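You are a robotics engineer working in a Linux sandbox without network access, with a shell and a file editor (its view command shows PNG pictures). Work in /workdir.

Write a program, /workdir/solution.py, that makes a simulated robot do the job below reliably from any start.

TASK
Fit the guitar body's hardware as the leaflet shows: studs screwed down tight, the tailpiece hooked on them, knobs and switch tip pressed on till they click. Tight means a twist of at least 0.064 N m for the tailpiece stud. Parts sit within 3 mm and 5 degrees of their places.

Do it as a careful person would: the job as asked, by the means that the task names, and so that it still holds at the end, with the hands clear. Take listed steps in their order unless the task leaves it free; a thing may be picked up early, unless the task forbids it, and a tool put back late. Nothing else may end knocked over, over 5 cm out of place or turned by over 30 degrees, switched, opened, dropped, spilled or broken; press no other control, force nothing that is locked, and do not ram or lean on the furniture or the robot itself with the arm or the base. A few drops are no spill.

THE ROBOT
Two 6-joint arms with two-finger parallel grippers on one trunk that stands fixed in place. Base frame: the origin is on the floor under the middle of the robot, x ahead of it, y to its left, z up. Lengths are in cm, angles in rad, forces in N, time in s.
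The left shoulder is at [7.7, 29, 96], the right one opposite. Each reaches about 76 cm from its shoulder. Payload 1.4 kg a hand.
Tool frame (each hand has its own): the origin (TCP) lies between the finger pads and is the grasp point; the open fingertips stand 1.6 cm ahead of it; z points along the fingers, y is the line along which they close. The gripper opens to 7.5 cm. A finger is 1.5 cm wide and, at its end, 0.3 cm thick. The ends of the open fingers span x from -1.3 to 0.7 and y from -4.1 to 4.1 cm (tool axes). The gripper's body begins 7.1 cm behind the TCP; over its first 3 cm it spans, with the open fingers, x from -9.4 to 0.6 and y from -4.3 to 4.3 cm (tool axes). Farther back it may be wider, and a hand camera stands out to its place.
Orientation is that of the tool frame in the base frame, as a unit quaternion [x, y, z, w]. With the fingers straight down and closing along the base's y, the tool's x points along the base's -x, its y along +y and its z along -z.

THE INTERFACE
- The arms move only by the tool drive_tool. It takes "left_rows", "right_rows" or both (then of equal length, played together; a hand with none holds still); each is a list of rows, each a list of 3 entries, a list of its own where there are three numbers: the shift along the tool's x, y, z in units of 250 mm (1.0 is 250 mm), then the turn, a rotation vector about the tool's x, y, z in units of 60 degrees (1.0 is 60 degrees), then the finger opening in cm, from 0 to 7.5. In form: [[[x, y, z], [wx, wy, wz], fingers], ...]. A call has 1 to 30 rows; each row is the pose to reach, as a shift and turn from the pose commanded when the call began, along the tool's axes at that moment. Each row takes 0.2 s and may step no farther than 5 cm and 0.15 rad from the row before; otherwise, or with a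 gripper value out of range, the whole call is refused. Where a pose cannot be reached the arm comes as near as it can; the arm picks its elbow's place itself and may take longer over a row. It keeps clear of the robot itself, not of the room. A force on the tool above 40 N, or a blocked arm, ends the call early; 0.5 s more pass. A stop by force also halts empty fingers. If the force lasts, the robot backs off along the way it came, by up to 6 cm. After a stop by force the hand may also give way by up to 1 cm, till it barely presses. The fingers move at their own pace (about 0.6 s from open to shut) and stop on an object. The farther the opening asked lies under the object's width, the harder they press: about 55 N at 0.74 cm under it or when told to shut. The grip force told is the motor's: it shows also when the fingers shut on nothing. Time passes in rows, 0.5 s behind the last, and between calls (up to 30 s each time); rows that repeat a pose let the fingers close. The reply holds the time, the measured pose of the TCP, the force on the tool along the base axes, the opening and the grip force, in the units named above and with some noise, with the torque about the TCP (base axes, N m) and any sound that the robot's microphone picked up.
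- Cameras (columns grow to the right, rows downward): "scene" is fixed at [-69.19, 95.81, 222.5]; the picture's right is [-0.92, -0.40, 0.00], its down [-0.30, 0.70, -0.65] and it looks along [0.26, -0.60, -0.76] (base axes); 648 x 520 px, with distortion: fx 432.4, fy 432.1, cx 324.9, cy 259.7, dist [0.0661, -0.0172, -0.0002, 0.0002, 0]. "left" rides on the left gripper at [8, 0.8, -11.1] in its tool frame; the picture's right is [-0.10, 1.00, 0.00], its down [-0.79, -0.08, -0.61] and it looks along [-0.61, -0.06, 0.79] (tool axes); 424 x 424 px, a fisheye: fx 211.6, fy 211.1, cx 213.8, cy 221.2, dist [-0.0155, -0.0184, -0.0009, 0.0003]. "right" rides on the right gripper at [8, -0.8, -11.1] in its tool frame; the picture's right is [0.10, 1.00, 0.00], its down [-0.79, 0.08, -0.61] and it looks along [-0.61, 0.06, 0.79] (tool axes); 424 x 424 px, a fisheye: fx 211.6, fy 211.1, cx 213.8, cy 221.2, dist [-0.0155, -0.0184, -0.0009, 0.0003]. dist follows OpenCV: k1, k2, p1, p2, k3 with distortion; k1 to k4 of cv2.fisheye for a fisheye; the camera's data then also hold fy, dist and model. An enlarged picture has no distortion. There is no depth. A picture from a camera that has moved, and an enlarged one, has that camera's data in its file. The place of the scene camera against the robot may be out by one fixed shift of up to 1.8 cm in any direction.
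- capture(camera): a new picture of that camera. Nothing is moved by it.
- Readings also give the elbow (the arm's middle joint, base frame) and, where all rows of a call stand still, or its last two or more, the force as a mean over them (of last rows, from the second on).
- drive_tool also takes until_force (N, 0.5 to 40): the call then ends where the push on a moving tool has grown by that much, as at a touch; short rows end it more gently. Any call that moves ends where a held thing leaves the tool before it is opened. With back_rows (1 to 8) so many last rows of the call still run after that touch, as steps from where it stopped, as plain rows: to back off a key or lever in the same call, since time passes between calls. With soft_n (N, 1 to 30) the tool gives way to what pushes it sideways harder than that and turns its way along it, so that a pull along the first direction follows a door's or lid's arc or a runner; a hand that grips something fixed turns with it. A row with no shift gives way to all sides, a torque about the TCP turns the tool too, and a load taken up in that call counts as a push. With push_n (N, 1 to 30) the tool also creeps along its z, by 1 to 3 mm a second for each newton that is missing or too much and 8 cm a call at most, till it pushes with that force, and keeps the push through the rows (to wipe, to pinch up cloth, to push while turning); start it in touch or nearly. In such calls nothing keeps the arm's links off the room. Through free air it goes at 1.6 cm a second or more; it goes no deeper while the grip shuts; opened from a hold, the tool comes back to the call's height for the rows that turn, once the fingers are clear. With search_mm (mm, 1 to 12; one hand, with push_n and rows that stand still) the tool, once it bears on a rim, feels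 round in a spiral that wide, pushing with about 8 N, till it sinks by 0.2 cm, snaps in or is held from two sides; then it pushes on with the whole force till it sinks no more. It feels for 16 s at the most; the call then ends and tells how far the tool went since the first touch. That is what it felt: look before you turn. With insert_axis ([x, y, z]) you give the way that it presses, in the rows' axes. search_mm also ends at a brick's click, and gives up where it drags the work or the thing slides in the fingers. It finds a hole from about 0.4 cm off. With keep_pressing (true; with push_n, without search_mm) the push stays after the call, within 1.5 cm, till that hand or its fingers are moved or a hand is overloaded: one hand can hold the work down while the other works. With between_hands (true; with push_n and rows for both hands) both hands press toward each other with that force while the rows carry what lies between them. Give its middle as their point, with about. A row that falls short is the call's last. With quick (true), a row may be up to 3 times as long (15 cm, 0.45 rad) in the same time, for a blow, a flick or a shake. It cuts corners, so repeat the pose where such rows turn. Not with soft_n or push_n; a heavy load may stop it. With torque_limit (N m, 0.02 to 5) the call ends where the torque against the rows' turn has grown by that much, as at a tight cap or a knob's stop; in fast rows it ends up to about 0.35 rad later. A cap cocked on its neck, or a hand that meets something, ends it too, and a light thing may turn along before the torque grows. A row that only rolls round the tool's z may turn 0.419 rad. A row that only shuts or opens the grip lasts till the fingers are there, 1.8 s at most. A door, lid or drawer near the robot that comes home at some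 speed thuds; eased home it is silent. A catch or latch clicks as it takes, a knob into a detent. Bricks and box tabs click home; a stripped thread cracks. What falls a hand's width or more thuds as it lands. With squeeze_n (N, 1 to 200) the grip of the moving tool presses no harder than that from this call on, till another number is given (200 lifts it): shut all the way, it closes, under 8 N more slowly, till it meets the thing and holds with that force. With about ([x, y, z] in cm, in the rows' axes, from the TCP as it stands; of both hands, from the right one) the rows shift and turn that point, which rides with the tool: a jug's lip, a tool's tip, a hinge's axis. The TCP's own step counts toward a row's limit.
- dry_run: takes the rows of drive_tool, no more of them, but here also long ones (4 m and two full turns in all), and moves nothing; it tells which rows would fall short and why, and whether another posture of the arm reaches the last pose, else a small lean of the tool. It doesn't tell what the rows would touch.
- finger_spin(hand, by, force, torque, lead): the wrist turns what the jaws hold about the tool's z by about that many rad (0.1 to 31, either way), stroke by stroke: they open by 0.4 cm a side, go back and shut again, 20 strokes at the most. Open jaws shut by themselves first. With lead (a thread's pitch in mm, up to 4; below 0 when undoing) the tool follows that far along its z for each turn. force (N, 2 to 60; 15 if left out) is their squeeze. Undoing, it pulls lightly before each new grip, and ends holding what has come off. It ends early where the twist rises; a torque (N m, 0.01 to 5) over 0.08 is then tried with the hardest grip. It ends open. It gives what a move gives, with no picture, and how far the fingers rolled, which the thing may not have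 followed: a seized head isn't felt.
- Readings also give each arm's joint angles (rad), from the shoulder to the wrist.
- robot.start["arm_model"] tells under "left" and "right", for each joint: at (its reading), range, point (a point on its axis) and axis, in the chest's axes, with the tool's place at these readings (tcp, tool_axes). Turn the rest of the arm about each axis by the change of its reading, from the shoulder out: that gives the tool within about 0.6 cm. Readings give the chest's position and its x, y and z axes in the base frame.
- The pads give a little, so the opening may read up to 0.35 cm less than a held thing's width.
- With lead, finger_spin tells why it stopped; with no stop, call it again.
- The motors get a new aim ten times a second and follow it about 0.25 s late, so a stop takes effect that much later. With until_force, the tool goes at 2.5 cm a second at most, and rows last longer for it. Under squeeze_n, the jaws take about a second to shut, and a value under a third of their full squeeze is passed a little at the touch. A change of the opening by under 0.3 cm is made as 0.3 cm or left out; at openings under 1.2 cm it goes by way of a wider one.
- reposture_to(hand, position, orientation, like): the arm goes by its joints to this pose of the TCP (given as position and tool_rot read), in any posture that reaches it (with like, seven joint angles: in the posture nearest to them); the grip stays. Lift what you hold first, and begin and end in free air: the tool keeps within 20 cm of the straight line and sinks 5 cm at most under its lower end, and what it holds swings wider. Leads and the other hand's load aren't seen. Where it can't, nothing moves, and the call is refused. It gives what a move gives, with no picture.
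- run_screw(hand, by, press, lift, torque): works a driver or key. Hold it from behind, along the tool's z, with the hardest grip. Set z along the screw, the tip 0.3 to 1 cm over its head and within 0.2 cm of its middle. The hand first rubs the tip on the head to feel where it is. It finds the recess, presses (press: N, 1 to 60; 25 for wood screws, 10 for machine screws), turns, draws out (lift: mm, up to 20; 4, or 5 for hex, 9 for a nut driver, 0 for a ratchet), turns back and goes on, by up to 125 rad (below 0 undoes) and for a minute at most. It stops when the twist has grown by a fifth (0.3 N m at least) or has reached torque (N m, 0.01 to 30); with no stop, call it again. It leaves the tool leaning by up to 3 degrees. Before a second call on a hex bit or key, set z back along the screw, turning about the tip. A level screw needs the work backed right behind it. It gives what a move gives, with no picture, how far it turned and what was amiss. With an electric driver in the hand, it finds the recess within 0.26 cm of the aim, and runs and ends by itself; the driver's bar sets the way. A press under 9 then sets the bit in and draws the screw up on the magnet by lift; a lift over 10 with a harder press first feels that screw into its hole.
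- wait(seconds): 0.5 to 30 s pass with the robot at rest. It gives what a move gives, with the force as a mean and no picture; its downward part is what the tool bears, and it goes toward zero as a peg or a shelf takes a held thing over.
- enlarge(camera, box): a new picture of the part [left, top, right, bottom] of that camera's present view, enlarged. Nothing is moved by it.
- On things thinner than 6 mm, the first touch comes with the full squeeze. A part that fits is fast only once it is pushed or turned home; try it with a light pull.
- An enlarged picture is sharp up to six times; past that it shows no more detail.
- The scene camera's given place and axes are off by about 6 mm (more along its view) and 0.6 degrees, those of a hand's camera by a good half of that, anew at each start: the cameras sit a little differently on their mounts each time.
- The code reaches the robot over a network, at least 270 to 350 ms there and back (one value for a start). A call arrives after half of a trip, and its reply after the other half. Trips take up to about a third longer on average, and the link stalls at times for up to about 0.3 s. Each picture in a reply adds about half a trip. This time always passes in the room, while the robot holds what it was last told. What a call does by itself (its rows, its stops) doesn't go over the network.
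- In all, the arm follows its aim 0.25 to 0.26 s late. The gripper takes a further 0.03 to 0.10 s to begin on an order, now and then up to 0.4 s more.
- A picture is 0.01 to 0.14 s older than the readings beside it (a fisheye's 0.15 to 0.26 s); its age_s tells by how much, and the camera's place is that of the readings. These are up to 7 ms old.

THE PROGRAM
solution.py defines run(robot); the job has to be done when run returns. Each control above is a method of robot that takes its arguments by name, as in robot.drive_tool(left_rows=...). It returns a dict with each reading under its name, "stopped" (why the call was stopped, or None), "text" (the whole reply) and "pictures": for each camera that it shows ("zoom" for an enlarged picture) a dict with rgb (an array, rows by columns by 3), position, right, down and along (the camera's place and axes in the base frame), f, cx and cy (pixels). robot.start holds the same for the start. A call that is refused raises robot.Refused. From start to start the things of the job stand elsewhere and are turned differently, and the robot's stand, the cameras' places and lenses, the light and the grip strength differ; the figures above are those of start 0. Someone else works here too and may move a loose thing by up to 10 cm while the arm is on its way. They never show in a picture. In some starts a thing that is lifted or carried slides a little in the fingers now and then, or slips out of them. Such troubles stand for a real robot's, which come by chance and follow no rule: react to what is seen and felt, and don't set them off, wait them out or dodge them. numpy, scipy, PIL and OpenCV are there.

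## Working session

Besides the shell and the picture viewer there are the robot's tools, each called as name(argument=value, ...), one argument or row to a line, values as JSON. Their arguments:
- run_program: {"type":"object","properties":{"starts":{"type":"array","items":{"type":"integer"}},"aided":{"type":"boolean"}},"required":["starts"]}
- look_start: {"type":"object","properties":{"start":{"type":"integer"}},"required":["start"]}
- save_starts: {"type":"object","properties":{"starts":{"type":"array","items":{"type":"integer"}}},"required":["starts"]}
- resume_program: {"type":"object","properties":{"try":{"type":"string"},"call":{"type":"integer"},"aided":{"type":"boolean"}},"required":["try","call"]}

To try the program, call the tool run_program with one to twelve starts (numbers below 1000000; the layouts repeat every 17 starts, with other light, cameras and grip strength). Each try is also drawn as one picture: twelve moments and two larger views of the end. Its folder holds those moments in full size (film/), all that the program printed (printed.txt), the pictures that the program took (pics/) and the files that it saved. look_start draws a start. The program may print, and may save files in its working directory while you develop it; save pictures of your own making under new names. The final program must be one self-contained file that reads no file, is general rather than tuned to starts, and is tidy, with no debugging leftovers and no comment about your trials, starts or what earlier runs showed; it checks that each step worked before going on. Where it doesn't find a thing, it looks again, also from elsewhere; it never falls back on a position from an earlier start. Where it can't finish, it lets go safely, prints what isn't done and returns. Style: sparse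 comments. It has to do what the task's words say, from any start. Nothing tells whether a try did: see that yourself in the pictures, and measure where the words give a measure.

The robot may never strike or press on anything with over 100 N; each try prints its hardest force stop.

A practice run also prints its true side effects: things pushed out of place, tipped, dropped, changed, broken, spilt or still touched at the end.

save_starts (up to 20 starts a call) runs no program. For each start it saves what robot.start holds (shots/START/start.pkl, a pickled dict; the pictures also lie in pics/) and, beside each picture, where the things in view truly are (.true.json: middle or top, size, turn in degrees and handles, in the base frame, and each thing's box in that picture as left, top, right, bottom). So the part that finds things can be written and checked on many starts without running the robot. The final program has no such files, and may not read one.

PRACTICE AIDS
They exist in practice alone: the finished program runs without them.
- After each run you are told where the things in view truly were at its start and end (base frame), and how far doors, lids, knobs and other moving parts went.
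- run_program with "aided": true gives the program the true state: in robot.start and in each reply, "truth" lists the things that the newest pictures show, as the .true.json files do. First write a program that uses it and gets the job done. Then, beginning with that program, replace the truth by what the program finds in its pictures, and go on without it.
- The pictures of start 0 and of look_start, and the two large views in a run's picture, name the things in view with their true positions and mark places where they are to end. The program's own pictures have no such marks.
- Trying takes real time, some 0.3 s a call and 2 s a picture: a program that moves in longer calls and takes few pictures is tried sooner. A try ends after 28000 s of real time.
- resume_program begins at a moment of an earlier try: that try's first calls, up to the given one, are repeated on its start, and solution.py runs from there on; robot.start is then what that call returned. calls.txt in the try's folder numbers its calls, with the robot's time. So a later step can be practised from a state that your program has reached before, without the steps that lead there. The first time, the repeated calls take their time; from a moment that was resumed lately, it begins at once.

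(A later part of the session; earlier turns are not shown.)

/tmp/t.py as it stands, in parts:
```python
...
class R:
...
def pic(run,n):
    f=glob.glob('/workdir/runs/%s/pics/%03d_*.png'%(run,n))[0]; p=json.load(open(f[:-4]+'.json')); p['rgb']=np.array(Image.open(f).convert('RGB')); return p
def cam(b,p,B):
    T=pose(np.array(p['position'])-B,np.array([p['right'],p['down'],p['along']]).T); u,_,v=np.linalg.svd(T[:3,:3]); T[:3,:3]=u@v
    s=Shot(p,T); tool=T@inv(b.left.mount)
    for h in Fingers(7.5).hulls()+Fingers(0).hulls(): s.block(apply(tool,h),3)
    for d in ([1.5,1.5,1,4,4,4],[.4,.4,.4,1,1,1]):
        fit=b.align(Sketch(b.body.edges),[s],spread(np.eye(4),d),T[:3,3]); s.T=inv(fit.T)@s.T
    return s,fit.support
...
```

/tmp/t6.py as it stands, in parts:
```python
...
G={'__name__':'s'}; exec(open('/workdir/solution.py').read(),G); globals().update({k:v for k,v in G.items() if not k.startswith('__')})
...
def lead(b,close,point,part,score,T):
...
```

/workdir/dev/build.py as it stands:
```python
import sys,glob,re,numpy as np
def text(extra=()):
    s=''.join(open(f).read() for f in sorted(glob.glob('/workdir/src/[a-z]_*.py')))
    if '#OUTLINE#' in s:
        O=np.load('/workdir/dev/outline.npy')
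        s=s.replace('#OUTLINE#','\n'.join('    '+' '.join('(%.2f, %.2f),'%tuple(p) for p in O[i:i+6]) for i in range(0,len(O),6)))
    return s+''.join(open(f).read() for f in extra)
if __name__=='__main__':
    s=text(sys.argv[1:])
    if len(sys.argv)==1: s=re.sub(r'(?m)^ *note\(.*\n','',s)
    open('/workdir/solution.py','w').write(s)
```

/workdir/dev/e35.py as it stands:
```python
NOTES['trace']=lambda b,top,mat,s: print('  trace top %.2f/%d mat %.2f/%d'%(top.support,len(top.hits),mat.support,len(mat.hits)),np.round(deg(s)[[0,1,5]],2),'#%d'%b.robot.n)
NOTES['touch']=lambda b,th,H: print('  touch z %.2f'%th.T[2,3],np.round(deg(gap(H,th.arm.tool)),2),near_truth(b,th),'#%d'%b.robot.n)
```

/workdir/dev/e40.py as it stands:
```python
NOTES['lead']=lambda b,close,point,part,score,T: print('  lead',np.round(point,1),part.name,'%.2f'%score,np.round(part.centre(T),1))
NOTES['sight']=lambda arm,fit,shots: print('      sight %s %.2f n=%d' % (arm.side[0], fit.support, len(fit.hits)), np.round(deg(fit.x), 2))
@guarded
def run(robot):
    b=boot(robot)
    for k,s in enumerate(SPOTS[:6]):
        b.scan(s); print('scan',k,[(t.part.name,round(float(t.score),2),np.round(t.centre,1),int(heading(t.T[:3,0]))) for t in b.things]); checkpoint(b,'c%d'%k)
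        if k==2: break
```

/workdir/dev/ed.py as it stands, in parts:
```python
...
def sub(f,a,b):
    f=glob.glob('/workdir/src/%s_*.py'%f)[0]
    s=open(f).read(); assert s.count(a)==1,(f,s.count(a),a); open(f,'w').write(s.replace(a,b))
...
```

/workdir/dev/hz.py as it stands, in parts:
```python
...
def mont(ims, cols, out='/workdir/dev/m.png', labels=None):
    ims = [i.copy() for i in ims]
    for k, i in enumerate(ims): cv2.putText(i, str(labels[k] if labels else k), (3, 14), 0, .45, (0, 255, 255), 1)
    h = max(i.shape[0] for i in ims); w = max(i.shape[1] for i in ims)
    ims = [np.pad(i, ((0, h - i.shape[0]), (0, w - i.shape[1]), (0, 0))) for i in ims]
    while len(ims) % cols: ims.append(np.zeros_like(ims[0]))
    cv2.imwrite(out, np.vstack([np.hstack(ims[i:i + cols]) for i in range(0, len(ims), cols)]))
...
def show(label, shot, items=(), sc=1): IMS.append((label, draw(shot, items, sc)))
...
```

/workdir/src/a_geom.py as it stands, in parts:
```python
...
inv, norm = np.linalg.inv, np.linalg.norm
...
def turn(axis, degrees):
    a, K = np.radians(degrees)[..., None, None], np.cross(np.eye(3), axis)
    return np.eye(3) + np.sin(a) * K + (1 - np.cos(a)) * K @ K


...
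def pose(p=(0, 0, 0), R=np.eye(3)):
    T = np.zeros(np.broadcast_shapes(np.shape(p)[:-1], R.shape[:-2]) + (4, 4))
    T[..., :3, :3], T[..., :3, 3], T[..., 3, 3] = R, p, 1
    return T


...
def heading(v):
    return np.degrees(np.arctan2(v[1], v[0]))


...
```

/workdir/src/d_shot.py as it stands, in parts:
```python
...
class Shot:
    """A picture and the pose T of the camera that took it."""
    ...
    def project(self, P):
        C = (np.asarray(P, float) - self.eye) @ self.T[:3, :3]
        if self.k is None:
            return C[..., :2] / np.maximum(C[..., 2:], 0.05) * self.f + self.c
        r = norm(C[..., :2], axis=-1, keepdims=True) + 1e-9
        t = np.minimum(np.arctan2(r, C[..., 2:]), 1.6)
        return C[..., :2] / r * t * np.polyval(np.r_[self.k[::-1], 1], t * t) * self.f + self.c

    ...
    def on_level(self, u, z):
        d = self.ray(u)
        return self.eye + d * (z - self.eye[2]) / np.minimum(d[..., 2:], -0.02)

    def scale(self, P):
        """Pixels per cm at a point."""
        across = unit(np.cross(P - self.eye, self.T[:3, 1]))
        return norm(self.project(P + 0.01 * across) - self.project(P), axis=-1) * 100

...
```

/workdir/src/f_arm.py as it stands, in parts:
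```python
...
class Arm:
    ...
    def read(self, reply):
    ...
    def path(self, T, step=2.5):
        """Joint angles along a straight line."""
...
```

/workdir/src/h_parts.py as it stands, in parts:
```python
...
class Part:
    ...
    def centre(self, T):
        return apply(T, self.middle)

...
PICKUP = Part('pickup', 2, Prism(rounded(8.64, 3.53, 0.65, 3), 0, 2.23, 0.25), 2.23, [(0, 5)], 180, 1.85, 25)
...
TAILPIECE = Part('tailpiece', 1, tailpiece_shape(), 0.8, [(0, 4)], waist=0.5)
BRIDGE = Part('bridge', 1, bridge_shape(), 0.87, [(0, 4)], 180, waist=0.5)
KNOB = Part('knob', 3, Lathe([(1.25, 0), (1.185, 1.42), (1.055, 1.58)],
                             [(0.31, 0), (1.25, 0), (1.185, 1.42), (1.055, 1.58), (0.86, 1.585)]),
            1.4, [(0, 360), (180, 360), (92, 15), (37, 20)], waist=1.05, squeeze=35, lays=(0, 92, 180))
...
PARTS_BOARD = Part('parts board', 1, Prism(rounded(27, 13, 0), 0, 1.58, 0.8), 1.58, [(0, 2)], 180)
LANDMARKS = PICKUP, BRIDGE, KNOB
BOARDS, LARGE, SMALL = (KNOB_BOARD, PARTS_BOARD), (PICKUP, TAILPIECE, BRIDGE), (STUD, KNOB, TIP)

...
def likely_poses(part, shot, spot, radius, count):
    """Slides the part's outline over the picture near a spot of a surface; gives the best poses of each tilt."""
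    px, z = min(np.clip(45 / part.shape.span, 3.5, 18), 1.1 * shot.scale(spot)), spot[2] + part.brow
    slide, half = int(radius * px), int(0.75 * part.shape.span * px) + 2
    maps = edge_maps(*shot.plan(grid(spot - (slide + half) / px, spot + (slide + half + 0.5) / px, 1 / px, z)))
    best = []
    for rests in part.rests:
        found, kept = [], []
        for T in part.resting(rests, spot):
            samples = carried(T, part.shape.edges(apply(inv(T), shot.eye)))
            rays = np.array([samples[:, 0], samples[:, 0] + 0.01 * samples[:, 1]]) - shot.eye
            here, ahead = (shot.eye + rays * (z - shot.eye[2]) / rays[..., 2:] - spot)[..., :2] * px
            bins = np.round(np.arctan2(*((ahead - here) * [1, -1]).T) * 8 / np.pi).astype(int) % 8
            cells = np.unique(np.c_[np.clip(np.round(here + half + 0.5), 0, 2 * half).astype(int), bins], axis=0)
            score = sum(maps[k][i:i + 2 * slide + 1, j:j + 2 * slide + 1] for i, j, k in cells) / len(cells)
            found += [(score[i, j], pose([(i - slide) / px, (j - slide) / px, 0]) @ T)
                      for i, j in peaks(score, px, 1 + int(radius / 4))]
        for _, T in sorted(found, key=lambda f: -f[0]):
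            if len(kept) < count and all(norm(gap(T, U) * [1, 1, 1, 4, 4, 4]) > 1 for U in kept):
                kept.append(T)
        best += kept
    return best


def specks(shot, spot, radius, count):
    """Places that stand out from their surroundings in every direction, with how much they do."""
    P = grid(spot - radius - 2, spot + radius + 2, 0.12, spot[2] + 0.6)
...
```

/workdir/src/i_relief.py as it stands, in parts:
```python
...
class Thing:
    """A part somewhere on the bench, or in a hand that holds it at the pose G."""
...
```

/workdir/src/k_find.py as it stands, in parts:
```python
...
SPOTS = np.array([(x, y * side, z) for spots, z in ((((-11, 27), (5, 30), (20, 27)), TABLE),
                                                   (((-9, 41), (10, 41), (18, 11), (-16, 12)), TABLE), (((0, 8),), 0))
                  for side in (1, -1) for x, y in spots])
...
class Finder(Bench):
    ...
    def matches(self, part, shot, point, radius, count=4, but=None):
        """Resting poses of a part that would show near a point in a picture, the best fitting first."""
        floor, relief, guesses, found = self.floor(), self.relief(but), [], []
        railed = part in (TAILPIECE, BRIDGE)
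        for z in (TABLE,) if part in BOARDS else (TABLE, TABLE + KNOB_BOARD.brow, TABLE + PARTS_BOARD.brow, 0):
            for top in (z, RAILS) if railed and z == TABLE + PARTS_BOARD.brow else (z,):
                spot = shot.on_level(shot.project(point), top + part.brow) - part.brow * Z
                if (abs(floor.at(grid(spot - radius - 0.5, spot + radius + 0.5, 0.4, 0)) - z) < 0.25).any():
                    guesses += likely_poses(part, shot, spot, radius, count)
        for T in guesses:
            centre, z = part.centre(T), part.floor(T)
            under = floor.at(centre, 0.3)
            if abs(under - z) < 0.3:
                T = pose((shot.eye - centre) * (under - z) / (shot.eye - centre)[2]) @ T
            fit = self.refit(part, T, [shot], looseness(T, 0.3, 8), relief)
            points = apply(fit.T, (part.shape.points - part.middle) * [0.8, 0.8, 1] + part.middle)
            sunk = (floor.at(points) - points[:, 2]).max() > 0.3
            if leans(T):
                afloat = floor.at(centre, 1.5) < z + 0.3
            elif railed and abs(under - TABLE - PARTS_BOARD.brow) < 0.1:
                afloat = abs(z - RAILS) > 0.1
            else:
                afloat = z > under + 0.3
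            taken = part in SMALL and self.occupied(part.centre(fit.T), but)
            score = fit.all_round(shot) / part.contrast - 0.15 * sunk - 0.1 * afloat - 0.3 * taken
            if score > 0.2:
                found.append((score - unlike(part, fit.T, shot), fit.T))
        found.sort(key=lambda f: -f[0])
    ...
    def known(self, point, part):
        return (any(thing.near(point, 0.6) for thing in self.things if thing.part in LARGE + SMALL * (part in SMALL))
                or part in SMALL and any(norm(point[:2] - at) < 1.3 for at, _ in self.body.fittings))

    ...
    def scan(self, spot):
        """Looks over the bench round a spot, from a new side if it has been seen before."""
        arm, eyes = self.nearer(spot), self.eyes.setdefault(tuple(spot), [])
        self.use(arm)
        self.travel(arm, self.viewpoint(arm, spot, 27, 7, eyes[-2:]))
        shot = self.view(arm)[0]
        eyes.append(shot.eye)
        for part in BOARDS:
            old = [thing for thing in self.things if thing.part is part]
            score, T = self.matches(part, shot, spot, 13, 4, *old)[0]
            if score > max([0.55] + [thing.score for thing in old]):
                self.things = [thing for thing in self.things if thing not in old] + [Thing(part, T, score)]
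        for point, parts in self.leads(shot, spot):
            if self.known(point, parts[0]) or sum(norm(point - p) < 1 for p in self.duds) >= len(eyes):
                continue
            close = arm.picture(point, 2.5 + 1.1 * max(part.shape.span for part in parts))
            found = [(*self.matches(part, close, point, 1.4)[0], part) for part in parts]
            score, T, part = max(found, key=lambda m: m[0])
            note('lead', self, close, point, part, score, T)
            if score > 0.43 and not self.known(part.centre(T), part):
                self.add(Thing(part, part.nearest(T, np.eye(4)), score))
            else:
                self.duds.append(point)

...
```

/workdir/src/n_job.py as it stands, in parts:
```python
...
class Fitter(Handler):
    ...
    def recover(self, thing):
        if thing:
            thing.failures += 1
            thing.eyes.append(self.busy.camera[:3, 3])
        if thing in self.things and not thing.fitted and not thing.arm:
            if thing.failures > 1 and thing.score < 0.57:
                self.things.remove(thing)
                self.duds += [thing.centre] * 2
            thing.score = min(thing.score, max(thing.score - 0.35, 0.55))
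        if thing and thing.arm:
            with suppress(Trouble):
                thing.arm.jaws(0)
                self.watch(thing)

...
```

View /tmp/m.png

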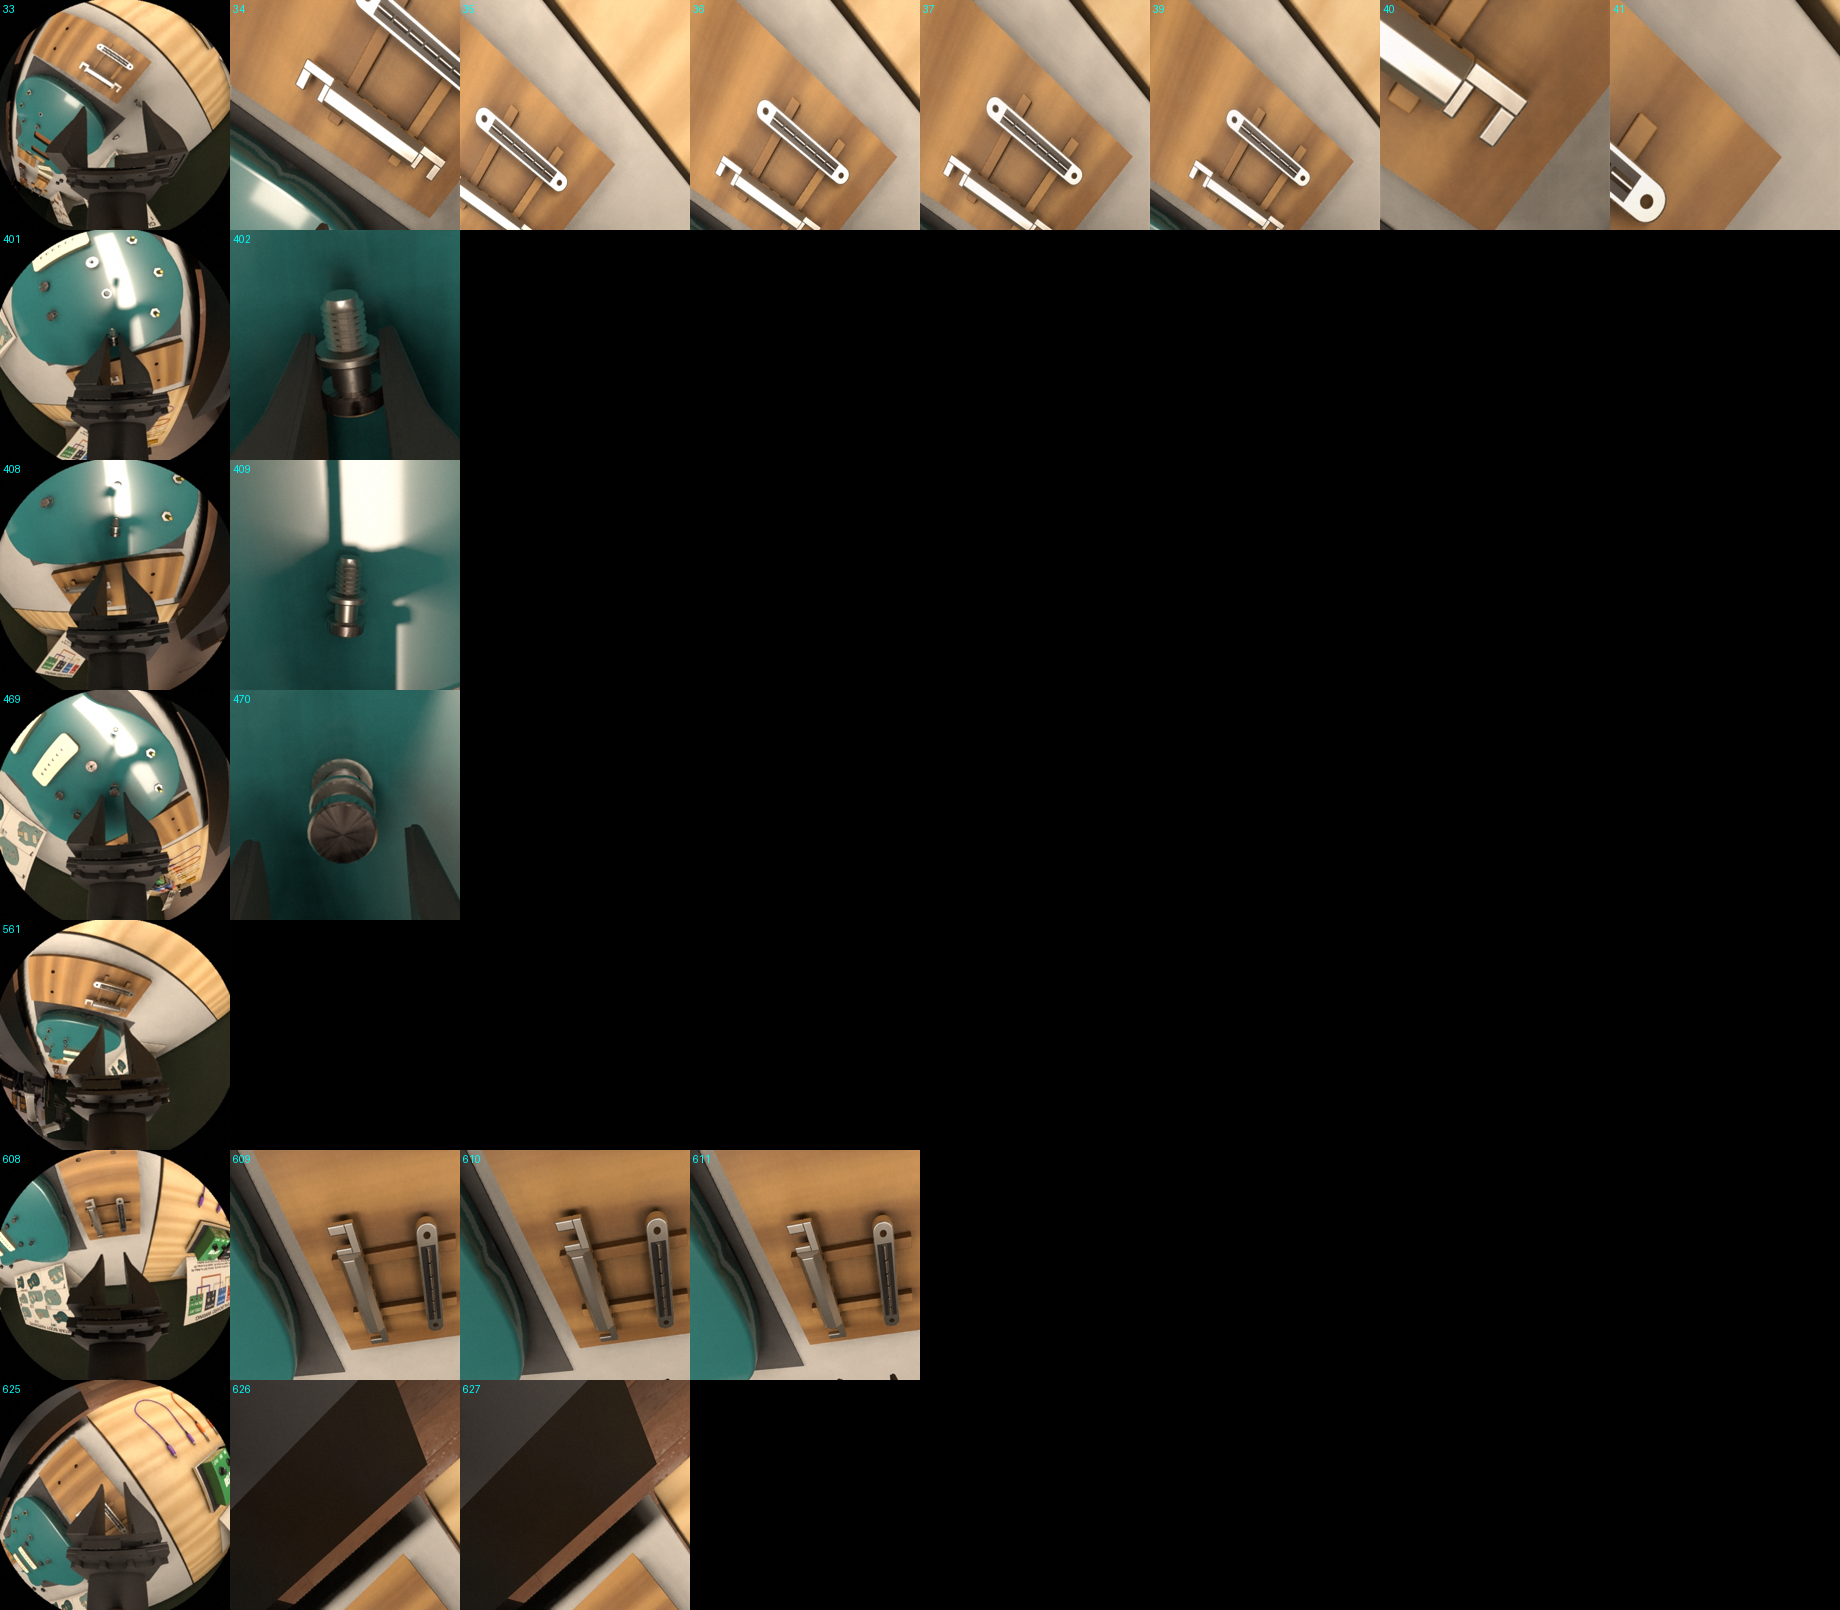

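```bash
cd /workdir; cat > /tmp/t5.py <<'E'
exec(open('/tmp/t.py').read().split("if __name__")[0])
b=Fitter(R()); run='085_start139'; B=np.array([34.5,3.05,78.4])
for w,zs,spot in ((24,(),SPOTS[0]),(33,(34,35,36,37,39),SPOTS[1]),(561,(),SPOTS[1]),(608,(609,610,611),SPOTS[1])):
    s,sup=cam(b,pic(run,w),B); print('view',w,sup)
    for part in BOARDS:
        old=[t for t in b.things if t.part is part]
        f=b.matches(part,s,spot,13,4,*old); score,T=f[0]; print(part.name,[(round(float(x[0]),2),np.round(part.centre(x[1]),1),int(heading(x[1][:3,0]))) for x in f[:3]])
        if score>max([.55]+[t.score for t in old]): b.things=[t for t in b.things if t not in old]+[Thing(part,T,score)]
    for keep in (1,0):
      th=b.things
      if not keep: b.things=[]
      for part in LARGE: print(' board' if keep else ' none ',part.name,[(round(float(x[0]),2),np.round(part.centre(x[1]),1),np.round(s.project(part.centre(x[1]))).astype(int)) for x in b.matches(part,s,spot,13,3) if x[0]>.3])
      b.things=th
    for z in zs:
        close=Shot(pic(run,z),s.T); p=close.on_level(close.size/2,-1.5)
        out=[]
        for part in LARGE:
            sc,T=b.matches(part,close,p,1.4)[0]; out.append('%s %.2f %s'%(part.name[:4],sc,np.round(part.centre(T),1)) if sc>.3 else '')
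        print(z,np.round(p,1),np.round(s.project(p)),'span %.1f'%(424/close.scale(p)),out)
E
python3 /tmp/t5.py
```

```text
view 24 0.6986453796217093
knob board [(0.22, array([-13.1,  28. ,  -3.9]), 90), (0.22, array([-10.1,  28.1,  -3.9]), 2), (0.21, array([-12.7,  27.9,  -3.9]), 3)]
parts board [(0.8, array([-2.8, 28.1, -3.6]), 2), (0.52, array([-4.9, 28. , -3.6]), 2), (0.25, array([-12.7,  24.9,  -3.6]), 89)]
 board pickup []
 board tailpiece []
 board bridge []
 none  pickup []
 none  tailpiece []
 none  bridge []
view 33 0.6800298522058993
knob board [(0.25, array([ 4.5, 28.1, -3.9]), 93), (0.23, array([ 4.5, 28.6, -3.9]), 3)]
parts board [(0.53, array([-2.8, 28.1, -3.6]), 3), (0.34, array([-4.8, 28. , -3.6]), 3), (0.24, array([ 1.4, 28.3, -3.6]), 3)]
 board pickup [(0.41, array([ 4.7, 32.5,  1.1]), array([231, 100])), (0.39, array([ 4.3, 24. , -3.3]), array([182, 151])), (0.34, array([ 3.8, 24. , -3.3]), array([179, 148]))]
 board tailpiece [(0.62, array([ 3.8, 25.6, -1.4]), array([184, 141])), (0.4, array([ 3.8, 25.5, -2. ]), array([184, 141])), (0.39, array([ 3.8, 25.4, -1.4]), array([183, 143]))]
 board bridge [(0.54, array([ 3.5, 30.9, -1.5]), array([212, 104])), (0.41, array([ 3.5, 30.9, -2.2]), array([212, 104])), (0.38, array([ 3.9, 31. ,  0.6]), array([215, 106]))]
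 none  pickup [(0.42, array([ 3.9, 24. , -3.3]), array([179, 149])), (0.42, array([ 3.9, 24. , -3.3]), array([179, 149])), (0.41, array([ 4.7, 32.5,  1.1]), array([231, 100]))]
 none  tailpiece [(0.45, array([ 3.3, 25.1, -3.7]), array([181, 139])), (0.36, array([ 4.3, 24.8, -3.7]), array([186, 145])), (0.34, array([ 3.8, 31.4, -3.7]), array([216, 102]))]
 none  bridge [(0.47, array([ 3.1, 31.1, -3.9]), array([210, 101])), (0.43, array([ 3.5, 24.7, -3.8]), array([181, 142])), (0.38, array([ 3.9, 31. ,  0.6]), array([215, 106])), (0.36, array([ 3.3, 24.9, -3.8]), array([180, 139]))]
34 [ 2.  24.9 -1.5] [169. 137.] span 14.0 ['', '', '']
35 [ 5.  35.3 -1.5] [248.  84.] span 17.0 ['', '', '']
36 [ 2.2 32.5 -1.5] [212.  87.] span 17.7 ['', '', 'brid 0.81 [ 3.5 31.  -1.6]']
37 [ 2.2 32.3 -1.5] [210.  88.] span 17.0 ['', '', 'brid 0.81 [ 3.5 30.9 -1.6]']
39 [ 1.5 32.6 -1.5] [207.  82.] span 19.2 ['', '', '']
view 561 0.48173778278705776
knob board [(0.0, array([0. , 0. , 0.5]), 0)]
parts board [(0.32, array([-3.6, 28.7, -3.6]), 3)]
 board pickup [(0.42, array([ 3. , 25. , -3.3]), array([188, 156])), (0.36, array([ 3.3, 34.9, -1.6]), array([226, 105])), (0.31, array([ 0.6, 34.8, -1.6]), array([200,  96]))]
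 board tailpiece [(0.46, array([ 3.9, 24.7, -3.8]), array([193, 157])), (0.39, array([ 3.8, 25.1, -1.5]), array([193, 167])), (0.33, array([ 5.5, 22.8, -1.4]), array([198, 182]))]
 board bridge [(0.32, array([ 3. , 26.2, -1.6]), array([190, 160]))]
 none  pickup [(0.35, array([ 3.3, 34.3, -3.3]), array([223, 102])), (0.33, array([ 5.4, 34.4, -3.3]), array([240, 108])), (0.33, array([ 3.1, 24.7, -3.3]), array([188, 158]))]
 none  tailpiece [(0.39, array([ 3.9, 24.6, -3.7]), array([193, 158])), (0.36, array([ 3.8, 24.9, -3.7]), array([193, 156])), (0.32, array([ 4.2, 25.6, -3.7]), array([198, 154]))]
 none  bridge [(0.33, array([ 4.2, 24.1, -3.8]), array([194, 161]))]
view 608 0.6864849346623707
knob board [(0.49, array([ 5.1, 26.7, -3.9]), 0), (0.48, array([ 5. , 29. , -3.9]), 3), (0.47, array([ 5.1, 28.6, -3.9]), 2)]
parts board [(0.0, array([0. , 0. , 0.8]), 0)]
 board pickup [(0.35, array([ 3.8, 23.4, -1.7]), array([157, 130]))]
 board tailpiece [(0.48, array([ 4.3, 25.6, -1.4]), array([176, 132])), (0.46, array([ 4. , 25.5, -1.4]), array([176, 130])), (0.45, array([ 4.3, 25.4, -2.1]), array([175, 129])), (0.37, array([ 4.6, 25.4, -2.2]), array([176, 131])), (0.32, array([ 3.9, 31. , -1.4]), array([224, 124]))]
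 board bridge []
 none  pickup [(0.47, array([ 5.9, 24.1, -3.3]), array([169, 135])), (0.39, array([ 3.9, 24. , -3.3]), array([164, 122])), (0.3, array([ 3.6, 33.3, -3.3]), array([242, 112]))]
 none  tailpiece [(0.51, array([ 5.5, 25.1, -3.7]), array([176, 129])), (0.49, array([ 5.5, 25. , -3.7]), array([176, 129])), (0.33, array([ 4.9, 31.4, -3.7]), array([226, 120]))]
 none  bridge []
609 [ 1.4 24.9 -1.5] [165. 112.] span 15.9 ['', '', '']
610 [ 1.7 24.9 -1.5] [166. 115.] span 15.8 ['', '', '']
611 [ 1.6 24.9 -1.5] [165. 114.] span 16.6 ['', '', '']
```

```bash
cd /workdir/dev; cat > /tmp/p.py <<'E'
from ed import *
sub('h',"""        best += kept
    return best
""","""        best += kept
    if part in RAILED:
        # Their many parallel edges match nearly as well a little to one side, or turned round.
        best += [T @ pose(y * Y, turn(Z, yaw)) for T in best[:2] for y, yaw in ((-0.5, 0), (0.5, 0), (0, 180))]
    return best
""")
sub('h',"LANDMARKS = PICKUP, BRIDGE, KNOB\n","LANDMARKS, RAILED = (PICKUP, BRIDGE, KNOB), (TAILPIECE, BRIDGE)\n")
sub('k',"        railed = part in (TAILPIECE, BRIDGE)\n","")
sub('k',"if railed and z ==","if part in RAILED and z ==")
sub('k',"elif railed and","elif part in RAILED and")
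sub('k',"""            if self.known(point, parts[0]) or sum(norm(point - p) < 1 for p in self.duds) >= len(eyes):
                continue
""","""            duds = sum(part in parts and norm(point - p) < 1 for part, p in self.duds)
            if duds >= len(eyes) or self.known(point, parts[0]):
                continue
""")
sub('k',"self.duds.append(point)","self.duds.append((part, point))")
sub('n',"self.duds += [thing.centre] * 2","self.duds += [(thing.part, thing.centre)] * 2")
E
PYTHONPATH=$PYTHONPATH:. python3 /tmp/p.py; cd ..; python3 dev/build.py dev/hz.py dev/e32.py dev/e35.py dev/e40.py
cat > /tmp/t5.py <<'E'
exec(open('/tmp/t.py').read().split("if __name__")[0])
b=Fitter(R()); run='085_start139'; B=np.array([34.5,3.05,78.4])
for w,zs,spot in ((24,(),SPOTS[0]),(33,(34,36),SPOTS[1]),(561,(),SPOTS[1]),(608,(609,610,611),SPOTS[1]),(618,(),SPOTS[1]),(573,(),SPOTS[1]),(581,(),SPOTS[1])):
    s,sup=cam(b,pic(run,w),B); print('view',w,sup)
    for part in BOARDS:
        old=[t for t in b.things if t.part is part]
        f=b.matches(part,s,spot,13,4,*old); score,T=f[0]
        if score>max([.55]+[t.score for t in old]): b.things=[t for t in b.things if t not in old]+[Thing(part,T,score)]
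    for part in RAILED: print(' ',part.name,[(round(float(x[0]),2),np.round(part.centre(x[1]),1),int(heading(x[1][:3,0]))) for x in b.matches(part,s,spot,13,3) if x[0]>.36])
    for z in zs:
        close=Shot(pic(run,z),s.T)
        for p in ([3.9,25.6,-1.4],[4.3,25.4,-1.4],[3.5,31,-1.5]):
          out=[]
          for part in LARGE:
            sc,T=b.matches(part,close,np.array(p),1.4)[0]; out.append('%s %.2f %s %d'%(part.name[:4],sc,np.round(part.centre(T),1),heading(T[:3,0])) if sc>.2 else '')
            if part is TAILPIECE and p[0]==3.9: show('%d %.2f'%(z,sc),close,[(part.shape,T)],1.4)
          print(z,p,out)
mont([i[1] for i in G['IMS']],3,'/tmp/m.png',[i[0] for i in G['IMS']])
E
python3 /tmp/t5.py; python3 - <<'E'
exec(open('/tmp/t6.py').read().split("def lead(")[0])
b.duds=[]
b.scan(SPOTS[1])
E
```

```text
view 24 0.6986453796217093
  tailpiece []
  bridge []
view 33 0.6800298522058993
  tailpiece [(0.62, array([ 3.8, 25.6, -1.4]), 3), (0.53, array([ 3.8, 25.6, -1.4]), -176), (0.4, array([ 3.8, 25.5, -2. ]), 3), (0.39, array([ 3.8, 25.4, -1.4]), -173)]
  bridge [(0.54, array([ 3.5, 30.9, -1.5]), 3), (0.54, array([ 3.5, 30.9, -1.5]), -176), (0.41, array([ 3.5, 30.9, -2.2]), 3), (0.41, array([ 3.5, 30.9, -2.2]), -176), (0.38, array([ 3.9, 31. ,  0.6]), -176), (0.38, array([ 3.9, 31. ,  0.6]), 3), (0.37, array([ 3.5, 31.3, -1.6]), 6), (0.36, array([ 3.5, 30.4, -1.5]), 3)]
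34 [3.9, 25.6, -1.4] ['', 'tail 0.56 [ 3.8 25.6 -1.5] 3', 'brid 0.31 [ 3.2 25.7 -1.5] 3']
34 [4.3, 25.4, -1.4] ['', 'tail 0.56 [ 3.8 25.6 -1.5] 3', 'brid 0.32 [ 3.2 25.7 -1.5] 3']
34 [3.5, 31, -1.5] ['pick 0.31 [ 3.6 30.4 -1.7] 93', 'tail 0.26 [ 4.  31.2 -1.4] -176', 'brid 0.72 [ 3.5 31.  -1.7] 3']
36 [3.9, 25.6, -1.4] ['', 'tail 0.61 [ 3.8 25.6 -1.5] 3', 'brid 0.28 [ 2.7 25.7 -1.5] 3']
36 [4.3, 25.4, -1.4] ['', 'tail 0.61 [ 3.8 25.6 -1.5] 3', 'brid 0.27 [ 2.7 25.7 -1.5] 3']
36 [3.5, 31, -1.5] ['', '', 'brid 0.81 [ 3.5 31.  -1.6] 3']
view 561 0.48173778278705776
  tailpiece [(0.46, array([ 3.5, 24.7, -3.8]), -175), (0.46, array([ 3.9, 24.7, -3.8]), 4), (0.45, array([ 3.9, 24.7, -3.8]), -175), (0.39, array([ 3.8, 25.1, -1.5]), -176)]
  bridge [(0.44, array([ 3. , 26.8, -1.6]), 4), (0.37, array([ 2.9, 26.6, -1.6]), 175)]
view 608 0.6864849346623707
  tailpiece [(0.52, array([ 4. , 25.6, -1.4]), 3), (0.49, array([ 4.2, 25.6, -1.5]), 3), (0.48, array([ 4.3, 25.6, -1.4]), 3), (0.46, array([ 4. , 25.5, -1.4]), -175), (0.45, array([ 4.3, 25.4, -2.1]), 3), (0.44, array([ 3.9, 25.5, -1.5]), -176), (0.43, array([ 4.6, 25.4, -2.2]), 3), (0.4, array([ 4.3, 25.6, -1.5]), -176), (0.37, array([ 4.6, 25.4, -2.2]), -176), (0.37, array([ 4.6, 25.4, -2.2]), -176), (0.36, array([ 4.6, 25.4, -2.1]), -176)]
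  bridge []
609 [3.9, 25.6, -1.4] ['', 'tail 0.48 [ 4.2 25.6 -1.4] 3', 'brid 0.25 [ 4.  25.8 -1.5] 3']
609 [4.3, 25.4, -1.4] ['', 'tail 0.49 [ 4.1 25.6 -1.4] 2', 'brid 0.26 [ 4.  25.6 -1.5] 4']
609 [3.5, 31, -1.5] ['', '', 'brid 0.66 [ 3.6 31.  -1.5] -176']
610 [3.9, 25.6, -1.4] ['', 'tail 0.47 [ 4.2 25.6 -1.3] 3', 'brid 0.25 [ 4.8 25.8 -1.4] 4']
610 [4.3, 25.4, -1.4] ['', 'tail 0.50 [ 4.1 25.6 -1.4] 3', 'brid 0.24 [ 4.9 25.8 -1.4] 3']
610 [3.5, 31, -1.5] ['', '', 'brid 0.65 [ 3.6 31.  -1.5] 3']
611 [3.9, 25.6, -1.4] ['', 'tail 0.49 [ 4.2 25.6 -1.4] 3', 'brid 0.28 [ 4.  25.8 -1.4] 3']
611 [4.3, 25.4, -1.4] ['', 'tail 0.51 [ 4.2 25.6 -1.5] 3', 'brid 0.27 [ 4.  25.8 -1.5] 3']
611 [3.5, 31, -1.5] ['', '', 'brid 0.68 [ 3.6 31.  -1.5] 3']
view 618 0.8919524359836472
  tailpiece [(0.58, array([ 3.8, 25.4, -1.5]), 3), (0.56, array([ 3.8, 25.4, -1.4]), 3), (0.5, array([ 3.8, 25.3, -1.4]), -176), (0.48, array([ 3.6, 25.3, -1.4]), -175), (0.47, array([ 3.3, 25.2, -2.1]), 2), (0.42, array([ 2.9, 25.1, -2.2]), 3), (0.41, array([ 3.7, 30.7, -1.4]), -179), (0.4, array([ 5.8, 26.1,  0.7]), -175), (0.39, array([ 5.8, 26.1,  0.7]), 3), (0.37, array([ 3.8, 25.6, -1.4]), 0), (0.37, array([ 2.9, 25. , -2.2]), -176)]
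  bridge [(0.52, array([ 3.6, 30.6, -1.6]), 5), (0.52, array([ 3.6, 30.6, -1.6]), -174), (0.48, array([ 3.4, 30.9, -1.5]), 6), (0.46, array([ 3.4, 25. , -1.5]), 2), (0.45, array([ 3.4, 25.5, -1.5]), -177), (0.45, array([ 3.4, 25.5, -1.5]), 2), (0.41, array([ 2.7, 30.7, -2.2]), 3), (0.41, array([ 2.7, 30.7, -2.2]), -176), (0.41, array([ 2.7, 30.4, -2.2]), 3), (0.36, array([ 3.5, 30.1, -1.5]), 3)]
view 573 0.5603163854007828
  tailpiece [(0.44, array([ 7.7, 22.5, -3.8]), 0), (0.39, array([ 3.8, 24.3, -1.4]), -11), (0.37, array([ 4. , 25. , -1.4]), 170), (0.37, array([ 4. , 24.9, -1.4]), -7), (0.36, array([ 4. , 25.1, -1.4]), -9)]
  bridge [(0.55, array([ 4.5, 24.2, -1.5]), -177), (0.47, array([ 4.6, 23.2, -1.5]), -176), (0.47, array([ 4.6, 23.2, -1.5]), 3), (0.44, array([ 5.6, 23.5, -2.4]), 3), (0.43, array([ 5.6, 23.5, -2.3]), 3), (0.43, array([ 5.6, 23.5, -2.3]), -176), (0.43, array([ 5.5, 23.5, -2.3]), -176), (0.39, array([ 4.5, 24.7, -1.6]), 170), (0.39, array([ 4.5, 24.7, -1.6]), -9), (0.39, array([ 7.9, 22.2, -3.8]), -178), (0.38, array([ 8.4, 21.2, -3.8]), 1), (0.37, array([ 8.2, 22.1, -3.9]), 2), (0.37, array([ 4.8, 24.8, -1.4]), 170)]
view 581 0.4740698868593987
  tailpiece []
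  bridge [(0.49, array([ 4.1, 31.4, -1.5]), 4), (0.44, array([ 4.2, 31.1, -2.2]), 0)]
      sight l 0.68 n=386 [-0.09  0.03 -0.03 -0.01 -0.02  0.14]
  lead [ 4.4 24.  -3.3] pickup -0.03 [ 3.9 26.1 -1.7]
  lead [ 4.8 32.6  1.1] pickup 0.00 [0.  0.  1.1]
  lead [ 3.9 25.6 -1.3] tailpiece 0.59 [ 3.8 25.7 -1.3]
  lead [ 3.6 31.1 -1.5] bridge 0.81 [ 3.5 31.  -1.5]
  lead [ 8.  34.5 -2.4] switch tip 0.21 [ 9.  34.6 -3.9]
  lead [ 6.  27.2 -2.4] switch tip 0.42 [ 6.3 26.  -2.4]
  lead [ 1.6 28.1 -2.4] stud 0.37 [ 1.4 27.  -2.3]
  lead [ 3.6 28.4 -2.4] knob 0.09 [ 2.9 29.7 -1.7]
```

View /tmp/m.png

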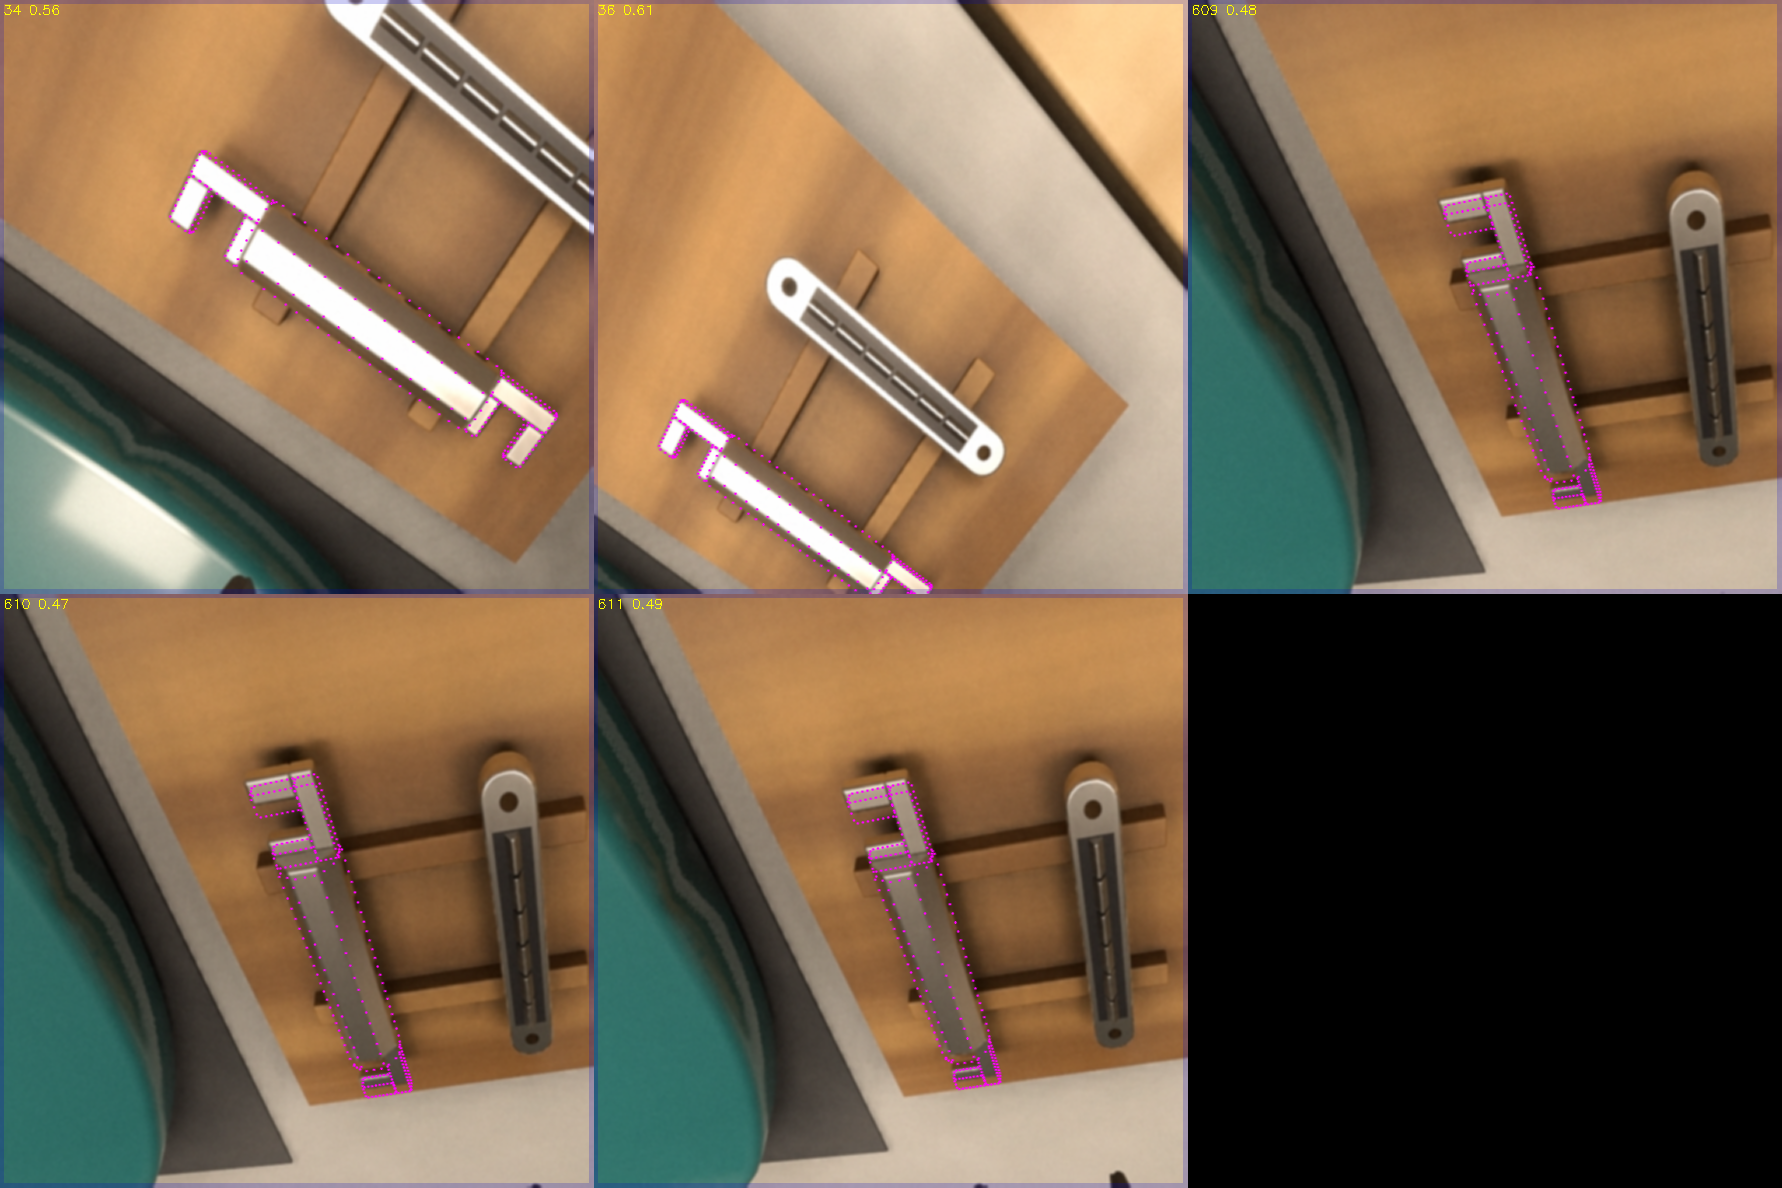

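```bash
cd /workdir; cat > /tmp/t9.py <<'E'
import glob,os
from PIL import Image,ImageDraw
fs={int(os.path.basename(f).split('_')[0]):f for f in glob.glob('/workdir/runs/085_start139/pics/*.png')}
ns=[n for n in sorted(fs) if n>=548][:60]
S=190
W=Image.new('RGB',(S*10,S*6)); d=ImageDraw.Draw(W)
for i,n in enumerate(ns):
    W.paste(Image.open(fs[n]).convert('RGB').resize((S,S)),(S*(i%10),S*(i//10))); d.text((S*(i%10)+3,S*(i//10)+3),os.path.basename(fs[n])[:-4],fill=(0,255,255))
W.save('/tmp/m.png')
ns=[n for n in sorted(fs) if 24<=n<=135][:70]
W=Image.new('RGB',(S*10,S*7)); d=ImageDraw.Draw(W)
for i,n in enumerate(ns):
    W.paste(Image.open(fs[n]).convert('RGB').resize((S,S)),(S*(i%10),S*(i//10))); d.text((S*(i%10)+3,S*(i//10)+3),os.path.basename(fs[n])[:-4],fill=(0,255,255))
W.save('/tmp/m2.png')
E
python3 /tmp/t9.py
```

```text
(no output)
```

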